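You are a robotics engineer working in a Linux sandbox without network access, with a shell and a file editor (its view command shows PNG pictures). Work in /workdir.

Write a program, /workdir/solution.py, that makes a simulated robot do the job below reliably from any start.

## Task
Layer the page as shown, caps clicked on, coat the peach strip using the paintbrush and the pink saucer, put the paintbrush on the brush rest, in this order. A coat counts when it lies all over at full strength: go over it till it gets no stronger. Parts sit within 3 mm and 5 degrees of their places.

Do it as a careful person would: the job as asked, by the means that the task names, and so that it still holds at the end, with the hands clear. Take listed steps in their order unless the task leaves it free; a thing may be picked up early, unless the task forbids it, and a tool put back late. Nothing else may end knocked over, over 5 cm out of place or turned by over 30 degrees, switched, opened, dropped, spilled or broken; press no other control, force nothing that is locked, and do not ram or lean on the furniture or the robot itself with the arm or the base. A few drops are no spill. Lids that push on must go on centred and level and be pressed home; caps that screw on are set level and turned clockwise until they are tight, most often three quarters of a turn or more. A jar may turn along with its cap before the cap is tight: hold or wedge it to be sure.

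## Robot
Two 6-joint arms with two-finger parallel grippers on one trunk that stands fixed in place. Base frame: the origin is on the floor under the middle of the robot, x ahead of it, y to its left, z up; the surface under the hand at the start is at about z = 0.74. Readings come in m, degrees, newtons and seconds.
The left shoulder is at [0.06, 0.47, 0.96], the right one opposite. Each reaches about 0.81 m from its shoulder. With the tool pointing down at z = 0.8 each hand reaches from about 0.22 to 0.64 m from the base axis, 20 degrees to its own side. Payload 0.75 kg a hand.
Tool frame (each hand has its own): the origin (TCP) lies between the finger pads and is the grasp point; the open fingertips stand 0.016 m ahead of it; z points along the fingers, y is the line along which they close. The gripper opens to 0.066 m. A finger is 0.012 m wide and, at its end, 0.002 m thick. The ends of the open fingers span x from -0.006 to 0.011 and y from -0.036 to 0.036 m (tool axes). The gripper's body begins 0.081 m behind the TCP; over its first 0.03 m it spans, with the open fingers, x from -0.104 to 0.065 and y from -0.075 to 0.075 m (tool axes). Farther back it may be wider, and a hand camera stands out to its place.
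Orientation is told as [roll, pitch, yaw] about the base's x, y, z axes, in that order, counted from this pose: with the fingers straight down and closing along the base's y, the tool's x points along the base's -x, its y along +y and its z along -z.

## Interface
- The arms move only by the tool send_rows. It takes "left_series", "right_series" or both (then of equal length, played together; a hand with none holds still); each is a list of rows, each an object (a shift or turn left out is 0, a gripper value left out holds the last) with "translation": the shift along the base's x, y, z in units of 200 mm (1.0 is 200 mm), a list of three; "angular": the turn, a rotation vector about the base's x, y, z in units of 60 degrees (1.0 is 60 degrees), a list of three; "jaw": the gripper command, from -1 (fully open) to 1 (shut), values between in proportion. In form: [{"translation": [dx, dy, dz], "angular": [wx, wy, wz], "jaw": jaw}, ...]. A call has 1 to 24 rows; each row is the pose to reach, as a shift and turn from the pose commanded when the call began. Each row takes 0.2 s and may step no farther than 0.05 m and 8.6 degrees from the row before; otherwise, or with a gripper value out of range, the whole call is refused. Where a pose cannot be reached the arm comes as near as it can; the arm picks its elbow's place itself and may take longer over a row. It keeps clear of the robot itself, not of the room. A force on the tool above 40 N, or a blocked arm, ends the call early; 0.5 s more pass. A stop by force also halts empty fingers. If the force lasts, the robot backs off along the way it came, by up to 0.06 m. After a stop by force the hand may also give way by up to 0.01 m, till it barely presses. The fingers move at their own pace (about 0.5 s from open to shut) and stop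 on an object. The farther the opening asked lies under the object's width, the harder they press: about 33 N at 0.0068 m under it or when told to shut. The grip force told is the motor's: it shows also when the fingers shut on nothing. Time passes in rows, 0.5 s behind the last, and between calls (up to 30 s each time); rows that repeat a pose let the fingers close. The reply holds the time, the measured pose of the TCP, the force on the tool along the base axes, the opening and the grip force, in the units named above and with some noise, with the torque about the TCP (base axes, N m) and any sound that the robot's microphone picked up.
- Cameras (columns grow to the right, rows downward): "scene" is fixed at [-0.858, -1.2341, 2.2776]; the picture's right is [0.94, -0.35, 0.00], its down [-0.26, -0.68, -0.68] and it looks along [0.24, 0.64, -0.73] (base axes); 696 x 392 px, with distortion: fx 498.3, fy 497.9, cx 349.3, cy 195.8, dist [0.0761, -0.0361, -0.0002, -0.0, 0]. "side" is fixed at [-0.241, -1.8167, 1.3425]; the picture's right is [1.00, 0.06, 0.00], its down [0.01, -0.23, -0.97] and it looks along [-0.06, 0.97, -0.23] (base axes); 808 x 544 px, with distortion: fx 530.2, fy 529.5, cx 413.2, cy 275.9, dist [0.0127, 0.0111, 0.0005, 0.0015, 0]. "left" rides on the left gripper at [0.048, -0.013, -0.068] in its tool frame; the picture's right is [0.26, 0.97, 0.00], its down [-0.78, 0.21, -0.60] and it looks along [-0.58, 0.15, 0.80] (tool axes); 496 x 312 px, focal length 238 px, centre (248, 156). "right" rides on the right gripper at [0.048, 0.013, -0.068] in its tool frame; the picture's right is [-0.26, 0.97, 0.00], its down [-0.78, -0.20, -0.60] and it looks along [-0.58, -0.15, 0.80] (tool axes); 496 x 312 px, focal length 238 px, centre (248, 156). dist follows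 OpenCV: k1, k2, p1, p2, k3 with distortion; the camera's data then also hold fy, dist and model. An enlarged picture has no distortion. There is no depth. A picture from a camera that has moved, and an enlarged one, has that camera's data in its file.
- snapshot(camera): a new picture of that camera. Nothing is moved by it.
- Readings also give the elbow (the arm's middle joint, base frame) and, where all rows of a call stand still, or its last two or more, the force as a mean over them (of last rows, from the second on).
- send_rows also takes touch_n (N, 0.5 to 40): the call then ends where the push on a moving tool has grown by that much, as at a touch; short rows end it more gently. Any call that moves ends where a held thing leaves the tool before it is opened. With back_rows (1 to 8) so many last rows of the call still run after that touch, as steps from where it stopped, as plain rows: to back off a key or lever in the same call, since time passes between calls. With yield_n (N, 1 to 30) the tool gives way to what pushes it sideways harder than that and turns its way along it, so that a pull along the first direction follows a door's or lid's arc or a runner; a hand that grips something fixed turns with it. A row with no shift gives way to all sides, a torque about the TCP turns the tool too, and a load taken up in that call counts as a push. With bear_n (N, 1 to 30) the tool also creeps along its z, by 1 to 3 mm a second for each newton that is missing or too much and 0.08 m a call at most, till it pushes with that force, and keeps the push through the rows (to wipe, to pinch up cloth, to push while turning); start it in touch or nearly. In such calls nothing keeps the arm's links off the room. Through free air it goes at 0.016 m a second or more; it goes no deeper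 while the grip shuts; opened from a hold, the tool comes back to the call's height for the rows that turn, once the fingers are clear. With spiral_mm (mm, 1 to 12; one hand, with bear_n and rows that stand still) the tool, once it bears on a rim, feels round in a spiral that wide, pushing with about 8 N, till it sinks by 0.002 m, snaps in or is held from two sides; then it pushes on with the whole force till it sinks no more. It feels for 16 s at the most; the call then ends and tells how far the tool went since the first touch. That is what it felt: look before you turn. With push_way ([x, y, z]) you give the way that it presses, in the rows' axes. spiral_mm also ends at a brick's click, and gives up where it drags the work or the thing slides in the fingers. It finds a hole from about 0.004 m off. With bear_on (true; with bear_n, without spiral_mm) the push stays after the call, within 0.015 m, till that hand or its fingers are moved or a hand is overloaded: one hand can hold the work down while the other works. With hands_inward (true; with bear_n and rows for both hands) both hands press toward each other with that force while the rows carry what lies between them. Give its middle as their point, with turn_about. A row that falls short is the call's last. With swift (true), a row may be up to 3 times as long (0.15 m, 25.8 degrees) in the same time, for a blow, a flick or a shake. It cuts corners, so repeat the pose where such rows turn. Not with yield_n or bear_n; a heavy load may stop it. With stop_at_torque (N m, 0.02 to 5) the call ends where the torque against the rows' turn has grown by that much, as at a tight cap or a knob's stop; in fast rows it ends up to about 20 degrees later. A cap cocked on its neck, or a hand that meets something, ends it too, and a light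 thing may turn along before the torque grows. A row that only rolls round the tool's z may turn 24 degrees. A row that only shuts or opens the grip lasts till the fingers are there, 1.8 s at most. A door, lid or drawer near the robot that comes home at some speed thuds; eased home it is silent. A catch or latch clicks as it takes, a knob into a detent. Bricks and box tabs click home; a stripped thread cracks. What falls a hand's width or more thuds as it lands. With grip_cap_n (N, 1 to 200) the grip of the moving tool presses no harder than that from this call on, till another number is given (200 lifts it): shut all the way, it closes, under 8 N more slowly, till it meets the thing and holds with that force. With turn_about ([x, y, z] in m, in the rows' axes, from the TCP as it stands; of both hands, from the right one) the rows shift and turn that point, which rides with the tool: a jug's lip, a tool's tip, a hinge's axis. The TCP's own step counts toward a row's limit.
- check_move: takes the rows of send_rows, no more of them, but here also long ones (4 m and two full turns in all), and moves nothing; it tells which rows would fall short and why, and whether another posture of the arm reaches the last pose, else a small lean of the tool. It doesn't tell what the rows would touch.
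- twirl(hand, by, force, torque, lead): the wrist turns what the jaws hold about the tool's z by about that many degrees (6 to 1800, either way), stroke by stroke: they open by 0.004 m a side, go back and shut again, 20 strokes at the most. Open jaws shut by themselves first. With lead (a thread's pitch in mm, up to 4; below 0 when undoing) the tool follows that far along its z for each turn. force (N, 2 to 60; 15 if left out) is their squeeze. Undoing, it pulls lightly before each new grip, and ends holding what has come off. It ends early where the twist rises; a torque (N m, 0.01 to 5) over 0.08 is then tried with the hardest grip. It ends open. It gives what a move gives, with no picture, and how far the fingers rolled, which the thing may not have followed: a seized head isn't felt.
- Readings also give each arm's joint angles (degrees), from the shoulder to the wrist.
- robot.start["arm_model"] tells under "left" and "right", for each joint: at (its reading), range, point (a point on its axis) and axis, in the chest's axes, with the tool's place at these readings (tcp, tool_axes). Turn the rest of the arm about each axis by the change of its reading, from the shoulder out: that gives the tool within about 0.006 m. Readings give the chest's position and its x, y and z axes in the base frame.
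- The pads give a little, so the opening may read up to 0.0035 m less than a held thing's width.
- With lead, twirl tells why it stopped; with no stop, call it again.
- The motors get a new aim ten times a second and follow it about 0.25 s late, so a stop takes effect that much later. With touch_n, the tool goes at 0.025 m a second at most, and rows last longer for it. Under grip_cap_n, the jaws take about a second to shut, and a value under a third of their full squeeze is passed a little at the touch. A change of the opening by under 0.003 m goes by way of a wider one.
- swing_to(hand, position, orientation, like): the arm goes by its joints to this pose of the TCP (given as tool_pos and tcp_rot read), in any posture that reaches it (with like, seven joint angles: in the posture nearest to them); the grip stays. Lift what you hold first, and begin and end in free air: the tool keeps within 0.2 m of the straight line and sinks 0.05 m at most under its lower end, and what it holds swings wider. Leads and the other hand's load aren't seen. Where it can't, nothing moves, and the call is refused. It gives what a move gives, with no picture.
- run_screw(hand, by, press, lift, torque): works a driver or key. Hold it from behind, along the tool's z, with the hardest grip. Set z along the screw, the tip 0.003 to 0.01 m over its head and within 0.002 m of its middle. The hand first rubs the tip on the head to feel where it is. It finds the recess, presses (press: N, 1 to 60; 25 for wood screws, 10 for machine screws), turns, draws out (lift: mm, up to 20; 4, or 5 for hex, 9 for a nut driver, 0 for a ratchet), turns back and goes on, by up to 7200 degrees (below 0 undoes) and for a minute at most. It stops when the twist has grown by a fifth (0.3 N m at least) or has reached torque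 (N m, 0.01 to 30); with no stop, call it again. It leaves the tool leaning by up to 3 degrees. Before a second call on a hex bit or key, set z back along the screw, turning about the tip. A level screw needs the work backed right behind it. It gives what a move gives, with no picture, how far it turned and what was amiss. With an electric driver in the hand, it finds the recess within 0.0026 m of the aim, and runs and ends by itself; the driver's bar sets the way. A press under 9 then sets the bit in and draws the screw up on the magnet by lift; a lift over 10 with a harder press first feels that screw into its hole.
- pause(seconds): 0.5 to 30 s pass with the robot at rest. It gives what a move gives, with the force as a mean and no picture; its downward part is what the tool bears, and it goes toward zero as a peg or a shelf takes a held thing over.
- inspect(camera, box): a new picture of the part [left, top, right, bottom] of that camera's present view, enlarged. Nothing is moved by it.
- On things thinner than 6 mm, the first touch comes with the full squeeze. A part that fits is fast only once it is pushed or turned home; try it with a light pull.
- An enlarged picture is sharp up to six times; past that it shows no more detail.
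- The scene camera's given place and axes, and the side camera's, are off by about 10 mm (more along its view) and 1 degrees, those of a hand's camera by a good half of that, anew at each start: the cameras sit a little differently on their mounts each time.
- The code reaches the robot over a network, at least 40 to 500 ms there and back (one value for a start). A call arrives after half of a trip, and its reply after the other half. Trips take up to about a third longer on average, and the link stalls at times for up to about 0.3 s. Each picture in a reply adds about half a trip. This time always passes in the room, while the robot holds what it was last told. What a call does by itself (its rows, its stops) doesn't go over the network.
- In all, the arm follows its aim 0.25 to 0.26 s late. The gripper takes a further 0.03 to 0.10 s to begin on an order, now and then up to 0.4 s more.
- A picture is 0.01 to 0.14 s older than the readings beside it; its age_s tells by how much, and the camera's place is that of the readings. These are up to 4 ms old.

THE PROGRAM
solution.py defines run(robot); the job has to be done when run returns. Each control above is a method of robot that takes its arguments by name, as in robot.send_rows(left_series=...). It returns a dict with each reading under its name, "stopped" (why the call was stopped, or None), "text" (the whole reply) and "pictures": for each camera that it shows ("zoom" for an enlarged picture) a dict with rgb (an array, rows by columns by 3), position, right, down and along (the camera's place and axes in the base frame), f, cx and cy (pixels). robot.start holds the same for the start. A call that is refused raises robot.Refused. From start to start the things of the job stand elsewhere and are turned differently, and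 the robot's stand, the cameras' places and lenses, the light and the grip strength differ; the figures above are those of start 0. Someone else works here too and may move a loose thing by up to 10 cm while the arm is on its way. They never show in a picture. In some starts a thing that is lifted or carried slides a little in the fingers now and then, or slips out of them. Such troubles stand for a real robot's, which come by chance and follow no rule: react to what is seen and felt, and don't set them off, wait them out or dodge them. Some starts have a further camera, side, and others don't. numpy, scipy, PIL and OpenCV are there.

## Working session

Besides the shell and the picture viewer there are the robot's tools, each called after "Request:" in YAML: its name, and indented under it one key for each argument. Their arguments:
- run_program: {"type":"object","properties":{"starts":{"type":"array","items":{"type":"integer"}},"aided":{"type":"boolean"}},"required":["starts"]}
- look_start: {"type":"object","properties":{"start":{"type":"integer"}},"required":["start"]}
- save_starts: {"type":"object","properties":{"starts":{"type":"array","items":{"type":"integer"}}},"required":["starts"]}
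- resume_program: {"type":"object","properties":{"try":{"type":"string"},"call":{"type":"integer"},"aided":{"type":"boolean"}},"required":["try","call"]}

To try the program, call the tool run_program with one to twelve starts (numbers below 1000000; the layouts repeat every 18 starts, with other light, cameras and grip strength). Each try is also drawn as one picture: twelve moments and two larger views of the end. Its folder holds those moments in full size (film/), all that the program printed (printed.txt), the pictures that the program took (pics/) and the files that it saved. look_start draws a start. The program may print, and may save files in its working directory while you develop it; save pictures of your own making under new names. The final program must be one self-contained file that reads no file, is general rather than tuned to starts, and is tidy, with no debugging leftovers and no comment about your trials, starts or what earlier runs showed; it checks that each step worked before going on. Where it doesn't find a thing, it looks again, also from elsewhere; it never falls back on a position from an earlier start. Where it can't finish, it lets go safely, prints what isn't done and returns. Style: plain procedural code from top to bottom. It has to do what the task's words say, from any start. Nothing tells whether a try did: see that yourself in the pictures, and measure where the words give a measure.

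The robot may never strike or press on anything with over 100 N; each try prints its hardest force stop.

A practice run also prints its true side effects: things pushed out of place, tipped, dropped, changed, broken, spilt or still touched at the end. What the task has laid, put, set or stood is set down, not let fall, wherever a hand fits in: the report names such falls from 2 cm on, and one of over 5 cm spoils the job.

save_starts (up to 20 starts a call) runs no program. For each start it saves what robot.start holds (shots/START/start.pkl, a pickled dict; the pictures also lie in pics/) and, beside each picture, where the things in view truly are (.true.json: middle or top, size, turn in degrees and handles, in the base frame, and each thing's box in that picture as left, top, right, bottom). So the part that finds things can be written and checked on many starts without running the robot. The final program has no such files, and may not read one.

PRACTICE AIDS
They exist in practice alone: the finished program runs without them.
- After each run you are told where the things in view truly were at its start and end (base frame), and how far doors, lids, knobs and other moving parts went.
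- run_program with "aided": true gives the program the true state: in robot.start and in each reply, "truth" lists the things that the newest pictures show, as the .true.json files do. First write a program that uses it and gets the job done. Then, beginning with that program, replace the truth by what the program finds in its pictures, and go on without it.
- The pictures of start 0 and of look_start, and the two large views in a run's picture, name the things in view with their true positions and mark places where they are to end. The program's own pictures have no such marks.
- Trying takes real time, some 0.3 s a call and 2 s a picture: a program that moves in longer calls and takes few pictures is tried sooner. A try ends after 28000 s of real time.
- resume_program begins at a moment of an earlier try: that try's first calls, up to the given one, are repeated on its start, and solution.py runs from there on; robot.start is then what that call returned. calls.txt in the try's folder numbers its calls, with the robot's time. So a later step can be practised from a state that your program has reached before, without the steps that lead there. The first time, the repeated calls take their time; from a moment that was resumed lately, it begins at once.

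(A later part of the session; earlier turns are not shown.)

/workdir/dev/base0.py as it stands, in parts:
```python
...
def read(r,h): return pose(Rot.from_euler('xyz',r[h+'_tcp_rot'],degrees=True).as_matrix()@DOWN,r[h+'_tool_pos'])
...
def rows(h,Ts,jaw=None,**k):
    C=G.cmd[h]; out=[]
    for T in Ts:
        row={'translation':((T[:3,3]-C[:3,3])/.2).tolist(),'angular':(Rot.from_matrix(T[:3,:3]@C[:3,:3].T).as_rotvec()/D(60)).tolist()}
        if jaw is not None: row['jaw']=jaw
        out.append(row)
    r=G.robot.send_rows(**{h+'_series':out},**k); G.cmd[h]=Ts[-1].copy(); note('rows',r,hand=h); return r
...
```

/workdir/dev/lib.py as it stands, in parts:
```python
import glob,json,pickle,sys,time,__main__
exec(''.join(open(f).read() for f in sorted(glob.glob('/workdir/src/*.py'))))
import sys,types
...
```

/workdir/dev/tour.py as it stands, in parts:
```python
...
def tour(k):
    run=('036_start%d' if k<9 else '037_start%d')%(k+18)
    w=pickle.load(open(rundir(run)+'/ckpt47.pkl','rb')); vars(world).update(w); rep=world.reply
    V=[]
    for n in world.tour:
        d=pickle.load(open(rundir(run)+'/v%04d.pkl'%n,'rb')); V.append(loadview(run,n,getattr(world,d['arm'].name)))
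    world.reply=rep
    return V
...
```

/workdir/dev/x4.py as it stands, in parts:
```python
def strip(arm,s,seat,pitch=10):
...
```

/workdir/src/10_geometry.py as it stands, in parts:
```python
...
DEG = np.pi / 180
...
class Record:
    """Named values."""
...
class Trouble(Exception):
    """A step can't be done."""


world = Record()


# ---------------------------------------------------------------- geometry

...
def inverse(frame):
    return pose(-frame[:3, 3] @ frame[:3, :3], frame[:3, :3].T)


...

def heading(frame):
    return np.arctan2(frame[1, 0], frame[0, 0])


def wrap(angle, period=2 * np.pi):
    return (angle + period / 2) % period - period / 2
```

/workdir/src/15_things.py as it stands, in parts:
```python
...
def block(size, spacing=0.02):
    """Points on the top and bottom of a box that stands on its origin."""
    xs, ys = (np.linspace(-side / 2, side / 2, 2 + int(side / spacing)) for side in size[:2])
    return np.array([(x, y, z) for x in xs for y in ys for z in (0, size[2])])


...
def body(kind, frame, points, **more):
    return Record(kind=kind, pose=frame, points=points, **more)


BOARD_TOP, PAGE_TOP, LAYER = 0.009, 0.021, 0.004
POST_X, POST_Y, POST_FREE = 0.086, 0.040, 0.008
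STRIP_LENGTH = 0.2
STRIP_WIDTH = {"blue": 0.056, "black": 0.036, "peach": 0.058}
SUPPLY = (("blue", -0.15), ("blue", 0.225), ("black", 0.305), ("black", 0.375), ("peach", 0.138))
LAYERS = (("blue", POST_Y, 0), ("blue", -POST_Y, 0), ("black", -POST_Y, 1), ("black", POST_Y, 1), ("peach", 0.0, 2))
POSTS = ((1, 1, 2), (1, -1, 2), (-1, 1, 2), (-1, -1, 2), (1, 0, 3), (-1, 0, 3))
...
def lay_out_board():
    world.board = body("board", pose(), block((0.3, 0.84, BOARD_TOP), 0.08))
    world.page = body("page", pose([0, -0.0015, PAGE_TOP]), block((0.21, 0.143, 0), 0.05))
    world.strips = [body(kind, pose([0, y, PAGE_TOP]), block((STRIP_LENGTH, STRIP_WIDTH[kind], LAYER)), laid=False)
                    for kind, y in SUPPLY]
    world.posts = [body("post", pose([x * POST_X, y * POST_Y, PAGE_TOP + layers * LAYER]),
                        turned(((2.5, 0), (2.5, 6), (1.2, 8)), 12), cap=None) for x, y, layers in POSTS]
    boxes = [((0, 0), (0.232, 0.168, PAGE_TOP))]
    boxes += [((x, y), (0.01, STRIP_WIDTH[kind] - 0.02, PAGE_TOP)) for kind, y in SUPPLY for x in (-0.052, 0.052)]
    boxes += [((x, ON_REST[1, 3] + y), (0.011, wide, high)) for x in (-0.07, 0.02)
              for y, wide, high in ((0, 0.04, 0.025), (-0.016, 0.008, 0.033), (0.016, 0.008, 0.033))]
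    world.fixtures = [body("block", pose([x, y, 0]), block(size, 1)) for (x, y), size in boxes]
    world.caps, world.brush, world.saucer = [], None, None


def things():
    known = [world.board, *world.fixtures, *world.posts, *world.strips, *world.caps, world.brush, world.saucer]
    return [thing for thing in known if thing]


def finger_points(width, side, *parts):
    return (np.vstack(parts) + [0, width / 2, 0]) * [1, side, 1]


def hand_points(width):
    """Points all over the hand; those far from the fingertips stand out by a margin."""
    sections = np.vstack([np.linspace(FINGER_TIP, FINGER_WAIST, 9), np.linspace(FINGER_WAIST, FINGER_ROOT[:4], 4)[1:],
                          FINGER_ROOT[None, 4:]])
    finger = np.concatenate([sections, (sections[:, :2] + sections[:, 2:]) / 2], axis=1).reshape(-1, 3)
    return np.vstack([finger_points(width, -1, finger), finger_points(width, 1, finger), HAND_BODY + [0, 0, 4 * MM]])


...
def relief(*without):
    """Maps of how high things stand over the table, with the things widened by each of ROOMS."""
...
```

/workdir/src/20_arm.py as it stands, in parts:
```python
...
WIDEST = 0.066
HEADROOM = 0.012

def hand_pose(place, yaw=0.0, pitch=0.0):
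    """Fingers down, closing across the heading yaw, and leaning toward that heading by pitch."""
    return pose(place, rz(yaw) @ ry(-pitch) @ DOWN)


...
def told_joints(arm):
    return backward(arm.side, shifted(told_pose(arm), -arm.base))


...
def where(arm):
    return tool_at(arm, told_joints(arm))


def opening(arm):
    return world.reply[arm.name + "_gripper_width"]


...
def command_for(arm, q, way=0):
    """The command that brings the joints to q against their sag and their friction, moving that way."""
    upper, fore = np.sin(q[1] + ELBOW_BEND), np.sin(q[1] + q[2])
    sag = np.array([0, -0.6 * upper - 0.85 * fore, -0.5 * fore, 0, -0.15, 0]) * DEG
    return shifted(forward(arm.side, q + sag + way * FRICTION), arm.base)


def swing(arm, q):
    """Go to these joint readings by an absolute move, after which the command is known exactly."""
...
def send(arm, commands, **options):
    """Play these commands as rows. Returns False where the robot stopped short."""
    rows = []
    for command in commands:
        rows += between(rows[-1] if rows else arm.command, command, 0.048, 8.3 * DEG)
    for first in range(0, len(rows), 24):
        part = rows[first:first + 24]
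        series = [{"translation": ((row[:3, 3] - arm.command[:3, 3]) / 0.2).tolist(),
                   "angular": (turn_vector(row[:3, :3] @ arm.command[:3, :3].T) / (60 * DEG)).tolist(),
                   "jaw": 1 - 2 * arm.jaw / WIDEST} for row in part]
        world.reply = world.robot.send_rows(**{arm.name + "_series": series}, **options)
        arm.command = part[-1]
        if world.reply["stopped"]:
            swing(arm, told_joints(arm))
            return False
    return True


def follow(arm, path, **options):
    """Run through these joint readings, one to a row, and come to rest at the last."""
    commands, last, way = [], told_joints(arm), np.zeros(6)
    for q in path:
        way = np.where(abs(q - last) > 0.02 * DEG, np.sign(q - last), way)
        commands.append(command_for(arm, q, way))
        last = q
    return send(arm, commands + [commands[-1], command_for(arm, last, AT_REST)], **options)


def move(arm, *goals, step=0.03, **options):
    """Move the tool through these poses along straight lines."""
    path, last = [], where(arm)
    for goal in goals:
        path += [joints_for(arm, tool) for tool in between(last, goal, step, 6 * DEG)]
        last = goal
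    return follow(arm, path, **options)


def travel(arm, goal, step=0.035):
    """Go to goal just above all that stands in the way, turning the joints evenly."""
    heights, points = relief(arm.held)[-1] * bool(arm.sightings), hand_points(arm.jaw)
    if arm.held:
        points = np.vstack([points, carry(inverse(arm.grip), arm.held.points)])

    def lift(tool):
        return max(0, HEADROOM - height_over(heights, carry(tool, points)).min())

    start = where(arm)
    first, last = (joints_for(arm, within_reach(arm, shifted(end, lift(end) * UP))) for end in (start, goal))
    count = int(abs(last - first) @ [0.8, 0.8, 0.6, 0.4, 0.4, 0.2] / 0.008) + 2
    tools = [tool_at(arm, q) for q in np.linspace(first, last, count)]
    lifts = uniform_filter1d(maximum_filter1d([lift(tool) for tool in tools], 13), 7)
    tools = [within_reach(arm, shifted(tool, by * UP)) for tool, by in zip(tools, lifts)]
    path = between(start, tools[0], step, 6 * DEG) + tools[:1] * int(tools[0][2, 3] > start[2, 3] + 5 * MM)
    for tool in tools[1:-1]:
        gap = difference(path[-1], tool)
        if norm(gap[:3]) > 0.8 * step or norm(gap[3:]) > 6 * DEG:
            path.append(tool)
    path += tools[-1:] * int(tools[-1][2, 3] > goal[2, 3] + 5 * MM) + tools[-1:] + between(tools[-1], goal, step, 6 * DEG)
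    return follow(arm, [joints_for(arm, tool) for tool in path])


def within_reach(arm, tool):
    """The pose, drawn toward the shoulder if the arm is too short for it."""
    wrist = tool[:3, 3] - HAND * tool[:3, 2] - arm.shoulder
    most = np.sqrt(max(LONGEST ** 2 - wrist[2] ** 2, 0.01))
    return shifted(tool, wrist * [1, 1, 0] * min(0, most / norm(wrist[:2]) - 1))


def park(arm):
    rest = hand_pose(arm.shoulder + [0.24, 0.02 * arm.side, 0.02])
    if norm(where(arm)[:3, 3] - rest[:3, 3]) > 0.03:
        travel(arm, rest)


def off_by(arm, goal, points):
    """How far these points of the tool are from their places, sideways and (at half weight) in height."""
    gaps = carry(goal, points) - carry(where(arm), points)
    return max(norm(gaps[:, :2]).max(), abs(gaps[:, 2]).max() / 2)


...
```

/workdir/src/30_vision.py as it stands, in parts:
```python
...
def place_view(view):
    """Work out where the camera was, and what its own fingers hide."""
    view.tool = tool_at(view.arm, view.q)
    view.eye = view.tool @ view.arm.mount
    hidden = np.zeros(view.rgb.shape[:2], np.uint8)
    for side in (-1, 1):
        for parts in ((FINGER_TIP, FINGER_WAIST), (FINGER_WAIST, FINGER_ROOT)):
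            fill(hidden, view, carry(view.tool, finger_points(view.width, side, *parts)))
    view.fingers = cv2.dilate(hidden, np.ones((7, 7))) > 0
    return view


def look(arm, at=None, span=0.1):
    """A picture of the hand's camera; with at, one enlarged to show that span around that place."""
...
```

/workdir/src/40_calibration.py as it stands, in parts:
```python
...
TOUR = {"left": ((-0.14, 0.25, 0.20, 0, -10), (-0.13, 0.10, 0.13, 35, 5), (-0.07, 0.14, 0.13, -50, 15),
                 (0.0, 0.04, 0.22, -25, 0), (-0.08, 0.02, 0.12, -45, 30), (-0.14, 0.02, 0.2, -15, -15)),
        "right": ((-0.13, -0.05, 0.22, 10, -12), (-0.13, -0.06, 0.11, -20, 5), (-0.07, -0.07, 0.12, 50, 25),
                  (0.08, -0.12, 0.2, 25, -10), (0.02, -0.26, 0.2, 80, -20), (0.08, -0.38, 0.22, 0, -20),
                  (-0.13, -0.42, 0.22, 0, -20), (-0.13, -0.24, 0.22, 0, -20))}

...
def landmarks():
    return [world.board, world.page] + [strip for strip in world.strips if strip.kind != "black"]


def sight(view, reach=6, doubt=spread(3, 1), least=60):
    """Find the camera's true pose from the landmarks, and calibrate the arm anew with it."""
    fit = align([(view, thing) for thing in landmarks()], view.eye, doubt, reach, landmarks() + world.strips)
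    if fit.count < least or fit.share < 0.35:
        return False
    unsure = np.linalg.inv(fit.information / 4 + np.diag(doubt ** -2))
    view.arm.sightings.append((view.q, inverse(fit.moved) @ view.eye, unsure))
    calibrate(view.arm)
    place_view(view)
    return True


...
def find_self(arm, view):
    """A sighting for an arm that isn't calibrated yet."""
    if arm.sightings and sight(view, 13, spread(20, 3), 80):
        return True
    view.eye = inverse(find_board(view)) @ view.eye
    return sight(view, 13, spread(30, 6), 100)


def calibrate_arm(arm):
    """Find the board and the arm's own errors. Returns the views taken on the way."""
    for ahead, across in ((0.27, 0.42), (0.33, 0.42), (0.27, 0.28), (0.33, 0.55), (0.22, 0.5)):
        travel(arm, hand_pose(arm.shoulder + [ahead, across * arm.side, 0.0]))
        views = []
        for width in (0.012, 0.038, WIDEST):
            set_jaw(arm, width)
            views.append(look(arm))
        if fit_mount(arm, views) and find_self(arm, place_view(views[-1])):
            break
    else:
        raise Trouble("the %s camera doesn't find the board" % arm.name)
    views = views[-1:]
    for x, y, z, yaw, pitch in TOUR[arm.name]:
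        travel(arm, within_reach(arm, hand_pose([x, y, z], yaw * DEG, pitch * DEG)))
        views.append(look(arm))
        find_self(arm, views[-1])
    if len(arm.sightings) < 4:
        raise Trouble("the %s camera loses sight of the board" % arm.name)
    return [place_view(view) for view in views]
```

```bash
cd /workdir/dev; grep -l "snap\|press" x*.py; cat x8.py; grep -n "def press" -A12 src_v1/*.py | head -40; cat ../runs/03[0-1]*/printed.txt | head -60
```

```text
x10.py
x11.py
x12.py
x13.py
x14.py
x15.py
x16.py
x6.py
x7.py
def run(robot):
    restore(robot,'023',115); L,R=world.left,world.right; arm=R
    c=np.array([.074,-.243,.029])
    travel(arm,hand_pose([.06,-.28,.14],81*DEG,-15*DEG)); v=look(arm); sight(v); look(arm,c+[-.07,.011,0],.1); look(arm,c+[.04,0,0],.14)
    travel(arm,hand_pose([.06,-.33,.08],81*DEG,20*DEG)); v=look(arm); sight(v); look(arm,c+[-.07,.011,0],.1); look(arm,c+[.04,0,0],.14)
    travel(arm,hand_pose([.05,-.42,.10],0*DEG,0*DEG)); v=look(arm); sight(v); look(arm,[.056,-.43,.013],.14)
    travel(arm,hand_pose([.07,-.1,.16],25*DEG,35*DEG)); look(arm,[.3,0,.14],.4)
src_v1/20_arm.py:214:def press(arm, goal, force):
src_v1/20_arm.py-215-    """Go down to goal and push straight down there with about that force."""
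src_v1/20_arm.py-216-    q = joints_for(arm, goal)
src_v1/20_arm.py-217-    down = -levers(arm.side, q)[:, 2]
src_v1/20_arm.py-218-    return send(arm, [command_for(arm, q + down * force / STIFFNESS, np.sign(down) * (abs(down) > 0.05))] * 4)
src_v1/20_arm.py-219-
src_v1/20_arm.py-220-
src_v1/20_arm.py-221-def set_jaw(arm, width, force=None):
src_v1/20_arm.py-222-    arm.jaw = float(np.clip(width, 0, WIDEST))
src_v1/20_arm.py-223-    send(arm, [arm.command], **({"grip_cap_n": force} if force else {}))
src_v1/20_arm.py-224-    return opening(arm)
src_v1/20_arm.py-225-
   T start pivot [  72. -234.  110.] bend 0.1 in tool: centre [-9.  0. 12.] pivot [-78.  -1.  79.] axis [-0.08  0.99 -0.07] w 0.01
  [156] sight left True [-0.8  0.8 -1.5] [0.07 0.18 0.13] left [-1.1  0.6 -1.4] [0.05 0.18 0.12]
   T waited pivot [  72. -234.  110.] bend 0.1 in tool: centre [-8.  0. 12.] pivot [-79.  -1.  79.] axis [-0.09  0.99 -0.09] w 0.01
   T over pivot [  46. -435.   58.] bend 0.1 in tool: centre [-10.   1.  11.] pivot [-78.   0.  79.] axis [-0.4   0.82 -0.4 ] w 0.0083
   T dip 0.022 pivot [  46. -432.   40.] bend 0.1 in tool: centre [-10.   0.  10.] pivot [-79.  -0.  78.] axis [-0.4   0.82 -0.4 ] w 0.0083
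   T dip 0.018 pivot [  47. -432.   38.] bend -6.3 in tool: centre [-10.   0.  11.] pivot [-78.  -0.  78.] axis [-0.4   0.82 -0.4 ] w 0.0083
   T back pivot [-12.  -6.  78.] bend 0.1 in tool: centre [-11.  -0.  11.] pivot [-80.  -0.  78.] axis [-0.39  0.83 -0.4 ] w 0.0083
CKPT  169
  [171] touch 0.029 [-47.4 -15.8 112.3] F [1.1, 4.2, 0.8] None w 0.0083 33.3
   T touch pivot [36. 16. 46.] bend -18.2 in tool: centre [-11.  -0.  11.] pivot [-81.   1.  76.] axis [-0.37  0.84 -0.41] w 0.0083
   T end pivot [-59.  17.  51.] bend 0.1 in tool: centre [-11.  -0.   8.] pivot [-86.   1.  70.] axis [-0.34  0.85 -0.42] w 0.008
  [178] touch 0.026 [-45.9 -33.2 110.4] F [1.6, 3.1, 0.6] None w 0.008 33.5
   T touch pivot [41.  0. 50.] bend -0.6 in tool: centre [-12.  -0.   9.] pivot [-85.   1.  71.] axis [-0.33  0.85 -0.41] w 0.008
   T end pivot [-60.  -1.  50.] bend 0.1 in tool: centre [-11.  -0.   8.] pivot [-86.   0.  70.] axis [-0.34  0.85 -0.42] w 0.008
  [185] touch 0.022 [-46.5 -51.9 108.4] F [-1.1, -3.1, 0.1] None w 0.008 33.1
   T touch pivot [ 41. -18.  48.] bend -6.2 in tool: centre [-12.   0.   9.] pivot [-86.   1.  71.] axis [-0.34  0.85 -0.41] w 0.008
   T end pivot [-60. -19.  48.] bend -7.9 in tool: centre [-11.  -0.   9.] pivot [-86.   1.  70.] axis [-0.33  0.85 -0.42] w 0.008
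   T start pivot [-12.  -6.  78.] bend 0.1 in tool: c [-11.  -0.  11.] p [-80.  -0.  78.] ax [-0.39  0.83 -0.4 ] w 0.0083
   T dip 0.014 pivot [  43. -434.   32.] bend -26.9 in tool: c [-10.  -0.  10.] p [-79.   1.  78.] ax [-0.39  0.83 -0.4 ] w 0.0083
   T dip 0.011 pivot [  44. -433.   31.] bend -30.7 in tool: c [-10.   0.  10.] p [-79.   1.  77.] ax [-0.39  0.83 -0.41] w 0.0083
   T dip 0.008 pivot [  45. -432.   30.] bend -31.6 in tool: c [-10.   1.  10.] p [-81.   0.  75.] ax [-0.38  0.83 -0.41] w 0.0083
   T back pivot [-22. -19.  64.] bend 0.1 in tool: c [-10.  -1.  10.] p [-82.  -1.  74.] ax [-0.37  0.84 -0.4 ] w 0.008
CKPT  184
slack -0.6192938740787068
   T touch pivot [  7. -28.  42.] bend -12.0 in tool: c [-11.  -1.   8.] p [-91.  -4.  62.] ax [-0.31  0.86 -0.41] w 0.008
   T end pivot [-66.   3.  45.] bend -4.7 in tool: c [-11.  -1.  10.] p [-92.  -4.  62.] ax [-0.3   0.85 -0.42] w 0.008
   T up pivot [-69.  -1.  72.] bend 0.1 in tool: c [-10.  -1.   8.] p [-91.  -3.  61.] ax [-0.3   0.85 -0.41] w 0.008
slack -0.6911979850137595
   T touch pivot [  3. -36.  62.] bend 0.1 in tool: c [-9. -1.  5.] p [-102.   -3.   30.] ax [-0.15  0.86 -0.49] w 0.008
   T end pivot [-64.  -4.  63.] bend 0.1 in tool: c [-10.  -1.   6.] p [-103.   -3.   32.] ax [-0.15  0.86 -0.48] w 0.008
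   T up pivot [-67.  -9.  89.] bend 0.1 in tool: c [-10.  -2.   6.] p [-103.   -3.   32.] ax [-0.16  0.86 -0.48] w 0.008
slack -1.0298219241914863
   T touch pivot [-25. -90.  35.] bend 0.1 in tool: c [-10.  -1.   8.] p [-102.   -2.   37.] ax [-0.15  0.86 -0.48] w 0.008
   T end pivot [-82. -85.  29.] bend -0.1 in tool: c [-11.  -2.   6.] p [-96. -10.  52.] ax [-0.32  0.85 -0.42] w 0.0083
   T up pivot [-99. -84.  52.] bend 0.1 in tool: c [-12.  -1.   7.] p [-94.  -8.  56.] ax [-0.31  0.86 -0.4 ] w 0.008
```

```bash
cd /workdir/dev; cat x7.py; for r in 025 026; do echo $r; cat ../runs/$r*/printed.txt | cut -c1-200 | head -40; done
```

```text
LOG=[]
def log(arm):
    r=world.reply; q=told_joints(arm); c=backward(arm.side,shifted(arm.command,-arm.base)); sag=backward(arm.side,shifted(command_for(arm,q),-arm.base))-q
    F=r.get(arm.name+'_mean force') or r[arm.name+'_ft_force']
    LOG.append(np.r_[(c-q-sag),-levers(arm.side,q)@np.r_[F,r[arm.name+'_wrist_torque']]])
def run(robot):
    restore(robot,'024',143); L,R=world.left,world.right; arm=R
    G=hand_pose([.0024,0,.017]); seat=pose([-POST_X,-POST_Y,.029]); state(arm,'above')
    print(settle(arm,shifted(seat@G,.011*UP),points=[[.0024,0,.017]])*1e3); state(arm,'above')
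    move(arm,shifted(seat@G,.004*UP),step=.003); state(arm,'4mm'); log(arm)
    K=np.array([80,80,80,20,20,10.])
    for f in (4,8,12,16,0):
        q=joints_for(arm,seat@G); lv=levers(arm.side,q); way=np.sign(q-joints_for(arm,shifted(seat@G,.004*UP)))
        send(arm,[command_for(arm,q-lv[:,2]*f/K,way*(f>0))]*4); state(arm,'f%d'%f); log(arm)
    truth('cap','right')
    for j in range(6):
        for s in (-1,1):
            d=np.zeros(6); d[j]=s*(1.5 if j<3 else 3)*DEG
            send(arm,[command_for(arm,q+d)]*4); log(arm)
    A=np.array(LOG); print(np.c_[A[:,:6]/DEG,A[:,6:]].round(2))
    for j in range(6): print(j,np.polyfit(A[:,j],A[:,6+j],1))
_t=truth
def truth(name,cam='scene'):
    r=world.robot.snapshot(camera=cam)
    for t in r.get('truth',[]):
        if name in t['name'] and t['centre'][2]>.765 or 'journal' in t['name']: print('   T',t)
025
  [143] above [-82.3 -39.6  57.5] F [-1.8, -1.5, -0.2] None w 0.0125 33.0
0.6827558575994584
  [150] above [-83.8 -40.5  57.7] F [0.2, 0.5, -0.4] None w 0.0125 32.9
  [151] 4mm [-83.3 -40.   50.1] F [-1.7, -3.9, 0.4] None w 0.0125 33.0
   T {'name': 'post cap', 'centre': [0.355, 0.01, 0.78], 'size': [0.014, 0.014, 0.012], 'yaw': 52.0, 'tilt': 0, 'foot_top_z': [0.774, 0.787]}
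  [154] bear5 [-83.2 -39.3  47.1] F [-2.4, -4.4, 1.7] [-3.73, -6.12, 4.49] w 0.0125 33.3
 
  [155] heard: snap
  [155] bear10 [-83.3 -39.5  45.3] F [-5.7, -10.4, 10.0] [-6.6, -10.81, 11.06] w 0.0125 33.3
 , 1.0]]
heard: snap
  [156] bear15 [-83.1 -39.3  45.2] F [-7.8, -14.0, 16.7] [-7.66, -12.56, 14.52] w 0.0125 33.3
 , 1.0]]
  [157] bear20 [-82.8 -39.2  44.9] F [-8.5, -14.7, 19.8] [-8.9, -15.41, 18.71] w 0.0125 33.0
 , 1.0]]
   T {'name': 'post cap', 'centre': [0.355, 0.011, 0.776], 'size': [0.014, 0.014, 0.012], 'yaw': 54.0, 'tilt': 0, 'foot_top_z': [0.769, 0.782]}
   T {'name': 'post cap', 'centre': [0.355, 0.012, 0.776], 'size': [0.014, 0.014, 0.012], 'yaw': 55.0, 'tilt': 0, 'foot_top_z': [0.769, 0.782]}
026
  [143] above [-82.3 -39.6  57.5] F [-1.8, -1.5, -0.2] None w 0.0125 33.0
0.9110858075907012
  [150] above [-83.3 -39.2  57.7] F [1.0, 1.0, -1.4] None w 0.0125 33.2
  [151] 4mm [-83.  -38.6  51.4] F [0.3, 0.1, 2.9] None w 0.0125 33.4
  [152] heard: snap
  [152] f4 [-83.7 -40.5  44.9] F [-0.2, -1.9, 20.5] [-0.49, -1.3, 18.22] w 0.0125 33.3
  [153] f8 [-83.8 -40.5  43.5] F [2.2, 2.3, 28.8] [2.04, 2.74, 28.51] w 0.0125 33.1
  [154] STOPPED stopped in row 4 (right hand): the force on the tool passed its limit at 41 N (the readings are from after the stop); the commanded pose is now the measured one
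  [154] heard: pop
  [155] f12 [-83.8 -39.9  44.8] F [0.7, 2.2, 3.5] None w 0.0123 33.5
  [156] STOPPED stopped in row 4 (right hand): the force on the tool passed its limit at 50 N (the readings are from after the stop); the commanded pose is now the measured one
  [157] heard: snap
  [157] f16 [-83.9 -40.3  44.2] F [0.4, 2.2, 0.9] None w 0.0123 32.9
  [158] heard: pop
  [158] f0 [-84. -40.  45.] F [-1.2, -1.6, -0.4] [-0.79, -1.75, -0.07] w 0.0123 32.7
   T {'name': 'post cap', 'centre': [0.354, 0.01, 0.777], 'size': [0.014, 0.014, 0.012], 'yaw': 53.0, 'tilt': 0, 'foot_top_z': [0.771, 0.783]}
   T {'name': 'journal with brass posts', 'centre': [0.44, 0.05, 0.765], 'size': [0.146, 0.21, 0.032], 'yaw': -90.0, 'tilt': 0, 'foot_top_z': [0.749, 0.781]}
[[-0.    0.21  0.5  -0.05 -0.22  0.05  0.1   1.59  0.81  0.09 -0.04  0.02]
 [ 0.    2.33  1.11  0.09 -0.15 -0.2   0.12 10.    4.74  0.08 -0.27  0.02]
 [ 0.03  4.    1.6   0.01  0.4  -0.23  0.17 16.78  9.24  0.05  0.85  0.02]
 [-0.   -0.    0.13  0.03  0.02  0.09 -0.31  2.27  1.57 -0.12  0.36  0.01]
 [-0.01 -0.01  0.05 -0.   -0.03 -0.   -0.39  0.73  0.74 -0.2   0.27 -0.06]
 [-0.07  0.08 -0.37  0.12  0.42 -0.39  0.14 -0.31 -0.53  0.03 -0.32 -0.01]
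 [-1.45  0.28 -0.77 -0.01  0.79 -0.12 -1.29  1.94  2.07 -0.42  0.98 -0.04]
 [ 1.29  0.19 -0.56  0.25  0.47  0.13  0.93  0.21  0.65  0.39  0.47  0.  ]
 [-0.22 -0.65 -0.69  0.32  0.21 -0.2  -0.12 -0.64  0.16 -0.03  0.47  0.02]
 [-0.13  1.89 -0.99  0.2   0.79  0.02  0.2   1.37  0.5   0.   -0.13 -0.05]
 [-0.02  0.4  -0.78  0.06  0.32  0.03 -0.03 -0.4  -0.59  0.01 -0.38  0.03]
 [-0.05  0.63  0.01  0.14  1.13  0.01  0.04  3.16  3.74  0.01  2.01 -0.03]
 [-0.75  0.73 -0.69 -0.48  0.32 -0.13 -1.12  0.04 -0.48 -0.44 -0.5  -0.01]
 [ 0.66  0.72 -0.65  0.51  0.47  0.04  0.98  0.2  -0.5   0.42 -0.55  0.04]
 [ 0.15  0.73 -0.74 -0.09 -1.16  0.24  0.17  4.5  -0.89  0.06 -3.1   0.05]
 [-0.07  0.82 -0.31 -0.01  0.27 -0.03  0.15 -0.38 -1.04  0.02 -0.77 -0.03]
 [-0.07  0.76 -0.17  0.09  0.16 -0.26 -0.03  0.18 -0.26  0.04 -0.28  0.01]
 [-0.09  0.75 -0.15  0.14  0.16  0.2  -0.02 -0.31 -0.88 -0.03 -0.7   0.  ]]
0 [53.7568  0.0236]
1 [205.5228  -0.4864]
2 [172.1606   1.6338]
3 [43.2281 -0.0579]
4 [93.4434 -0.487 ]
```

```bash
cd /workdir; cp -r src dev/src_v2; python3 - <<'E'
def sub(p,a,b,n=1):
    p='/workdir/src/'+p; s=open(p).read(); assert s.count(a)>=1,(p,a); open(p,'w').write(s.replace(a,b))
sub('10_geometry.py','''    """A step can't be done."""

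''','''    """A step can't be done."""


class Setback(Exception):
    """A step has gone wrong and is to be begun again."""

''')
sub('10_geometry.py','''def wrap(angle, period=2 * np.pi):
    return (angle + period / 2) % period - period / 2

''','''def bearing(vector):
    return np.arctan2(vector[1], vector[0])


def tilt(frame):
    return np.arccos(np.clip(frame[2, 2], -1, 1))


def wrap(angle, period=2 * np.pi):
    return (angle + period / 2) % period - period / 2
''')
sub('10_geometry.py','''def heading(frame):
    return np.arctan2(frame[1, 0], frame[0, 0])


''','')
sub('15_things.py','''    return Record(kind=kind, pose=frame, points=points, **more)''','''    return Record(kind=kind, pose=frame, points=points, lost=False, **more)''')
sub('15_things.py','''block((STRIP_LENGTH, STRIP_WIDTH[kind], LAYER)), laid=False)''','''block((STRIP_LENGTH, STRIP_WIDTH[kind], LAYER)), seat=None)''')
sub('15_things.py','''SUPPLY = (''','''WIDTH = {"cap": 0.014, "brush": 0.012, **STRIP_WIDTH}
SUPPLY = (''')
sub('15_things.py','''LAYERS = (("blue", POST_Y, 0), ("blue", -POST_Y, 0), ("black", -POST_Y, 1), ("black", POST_Y, 1), ("peach", 0.0, 2))''','''LAYERS = (("blue", (-POST_Y, POST_Y)), ("black", (-POST_Y, POST_Y)), ("peach", (0.0,)))''')
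sub('15_things.py','''    return [thing for thing in known if thing]''','''    return [thing for thing in known if thing and not thing.lost]''')
sub('20_arm.py','''    """Play these commands as rows. Returns False where the robot stopped short."""''','''    """Play these commands as rows."""''')
sub('20_arm.py','''        if world.reply["stopped"]:
            swing(arm, told_joints(arm))
            return False
    return True
''','''        stopped = world.reply["stopped"]
        if stopped:
            swing(arm, told_joints(arm))
        if arm.held and opening(arm) < WIDTH[arm.held.kind] - 0.007:
            arm.held.pose, arm.held.lost, arm.held = where(arm) @ inverse(arm.grip), True, None
            raise Setback("slipped")
        if stopped:
            raise Setback(stopped)
''')
sub('20_arm.py','''    return send(arm, commands + [''','''    send(arm, commands + [''')
sub('20_arm.py','''    return follow(arm, path, **options)''','''    follow(arm, path, **options)''')
sub('20_arm.py','''    return follow(arm, [joints_for''','''    follow(arm, [joints_for''')
sub('20_arm.py','''    return send(arm, [command_for(arm, q + down''','''    send(arm, [command_for(arm, q + down''')
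sub('20_arm.py','''    heights, points = relief(arm.held)[-1] * bool(arm.sightings), hand_points(arm.jaw)
''','''    heights = relief(arm.held)[-1].clip(LOOSE_HEIGHT) * bool(arm.sightings)
    points = hand_points(max(arm.jaw, opening(arm)))
''')
sub('20_arm.py','HEADROOM = 0.012','HEADROOM, LOOSE_HEIGHT, HOVER = 0.012, 0.036, 0.035')
sub('20_arm.py','''def off_by(''','''def make_way(arm):
    park(world.left if arm is world.right else world.right)


def off_by(''')
sub('30_vision.py','''    view.eye = view.tool @ view.arm.mount
''','''    view.eye = view.tool @ view.arm.mount
    if view.arm.held:
        view.arm.held.pose = view.tool @ inverse(view.arm.grip)
''')
sub('40_calibration.py','''    return [world.board, world.page] + [strip for strip in world.strips if strip.kind != "black"]''','''    loose = (world.left.held, world.right.held)
    return [world.board, world.page] + [s for s in world.strips if s.kind != "black" and not s.lost and s not in loose]''')
sub('40_calibration.py','''reach, landmarks() + world.strips)''','''reach, [world.page, *solids()])''')
sub('15_things.py','''def finger_points(''','''def solids():
    return [thing for thing in things() if thing.kind in ("board", *STRIP_WIDTH)]


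def finger_points(''')
sub('40_calibration.py','''(-0.13, -0.42, 0.22, 0, -20), (-0.13, -0.24''','''(-0.13, -0.42, 0.22, 0, -20), (-0.17, -0.47, 0.18, 60, -25), (-0.13, -0.24''')
sub('40_calibration.py','''    views = views[-1:]
    for x, y, z, yaw, pitch in TOUR[arm.name]:
        travel(arm, within_reach(arm, hand_pose([x, y, z], yaw * DEG, pitch * DEG)))
        views.append(look(arm))
        find_self(arm, views[-1])
    if len(arm.sightings) < 4:
        raise Trouble("the %s camera loses sight of the board" % arm.name)
    return [place_view(view) for view in views]
''','''    views = views[-1:] + tour(arm)
    if len(arm.sightings) < 4:
        raise Trouble("the %s camera loses sight of the board" % arm.name)
    return [place_view(view) for view in views]
''')
sub('40_calibration.py','''def calibrate_arm(arm):
    """Find the board and the arm's own errors. Returns the views taken on the way."""
''','''def tour(arm):
    """Views of this arm's half of the table, from several sides."""
    make_way(arm)
    arm.jaw, views = WIDEST, []
    for x, y, z, yaw, pitch in TOUR[arm.name]:
        travel(arm, within_reach(arm, hand_pose([x, y, z], yaw * DEG, pitch * DEG)))
        views.append(look(arm))
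        find_self(arm, views[-1])
    return [place_view(view) for view in views]


def calibrate_arm(arm):
    """Find the board and the arm's own errors. Returns the views taken on the way."""
    make_way(arm)
''')
E
grep -n "heading" src/*.py; sed -n '/def find_self/,$p' src/40_calibration.py; grep -h "heard" -r runs/025*/calls.txt | head -3; ls runs/025*/
```

```text
src/20_arm.py:20:    """Fingers down, closing across the heading yaw, and leaning toward that heading by pitch."""
def find_self(arm, view):
    """A sighting for an arm that isn't calibrated yet."""
    if arm.sightings and sight(view, 13, spread(20, 3), 80):
        return True
    view.eye = inverse(find_board(view)) @ view.eye
    return sight(view, 13, spread(30, 6), 100)


def tour(arm):
    """Views of this arm's half of the table, from several sides."""
    make_way(arm)
    arm.jaw, views = WIDEST, []
    for x, y, z, yaw, pitch in TOUR[arm.name]:
        travel(arm, within_reach(arm, hand_pose([x, y, z], yaw * DEG, pitch * DEG)))
        views.append(look(arm))
        find_self(arm, views[-1])
    return [place_view(view) for view in views]


def calibrate_arm(arm):
    """Find the board and the arm's own errors. Returns the views taken on the way."""
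    make_way(arm)
    for ahead, across in ((0.27, 0.42), (0.33, 0.42), (0.27, 0.28), (0.33, 0.55), (0.22, 0.5)):
        travel(arm, hand_pose(arm.shoulder + [ahead, across * arm.side, 0.0]))
        views = []
        for width in (0.012, 0.038, WIDEST):
            set_jaw(arm, width)
            views.append(look(arm))
        if fit_mount(arm, views) and find_self(arm, place_view(views[-1])):
            break
    else:
        raise Trouble("the %s camera doesn't find the board" % arm.name)
    views = views[-1:] + tour(arm)
    if len(arm.sightings) < 4:
        raise Trouble("the %s camera loses sight of the board" % arm.name)
    return [place_view(view) for view in views]
calls.txt
film
film.png
pics
printed.txt
solution.py
v0153.pkl
v0158.pkl
v0162.pkl
```

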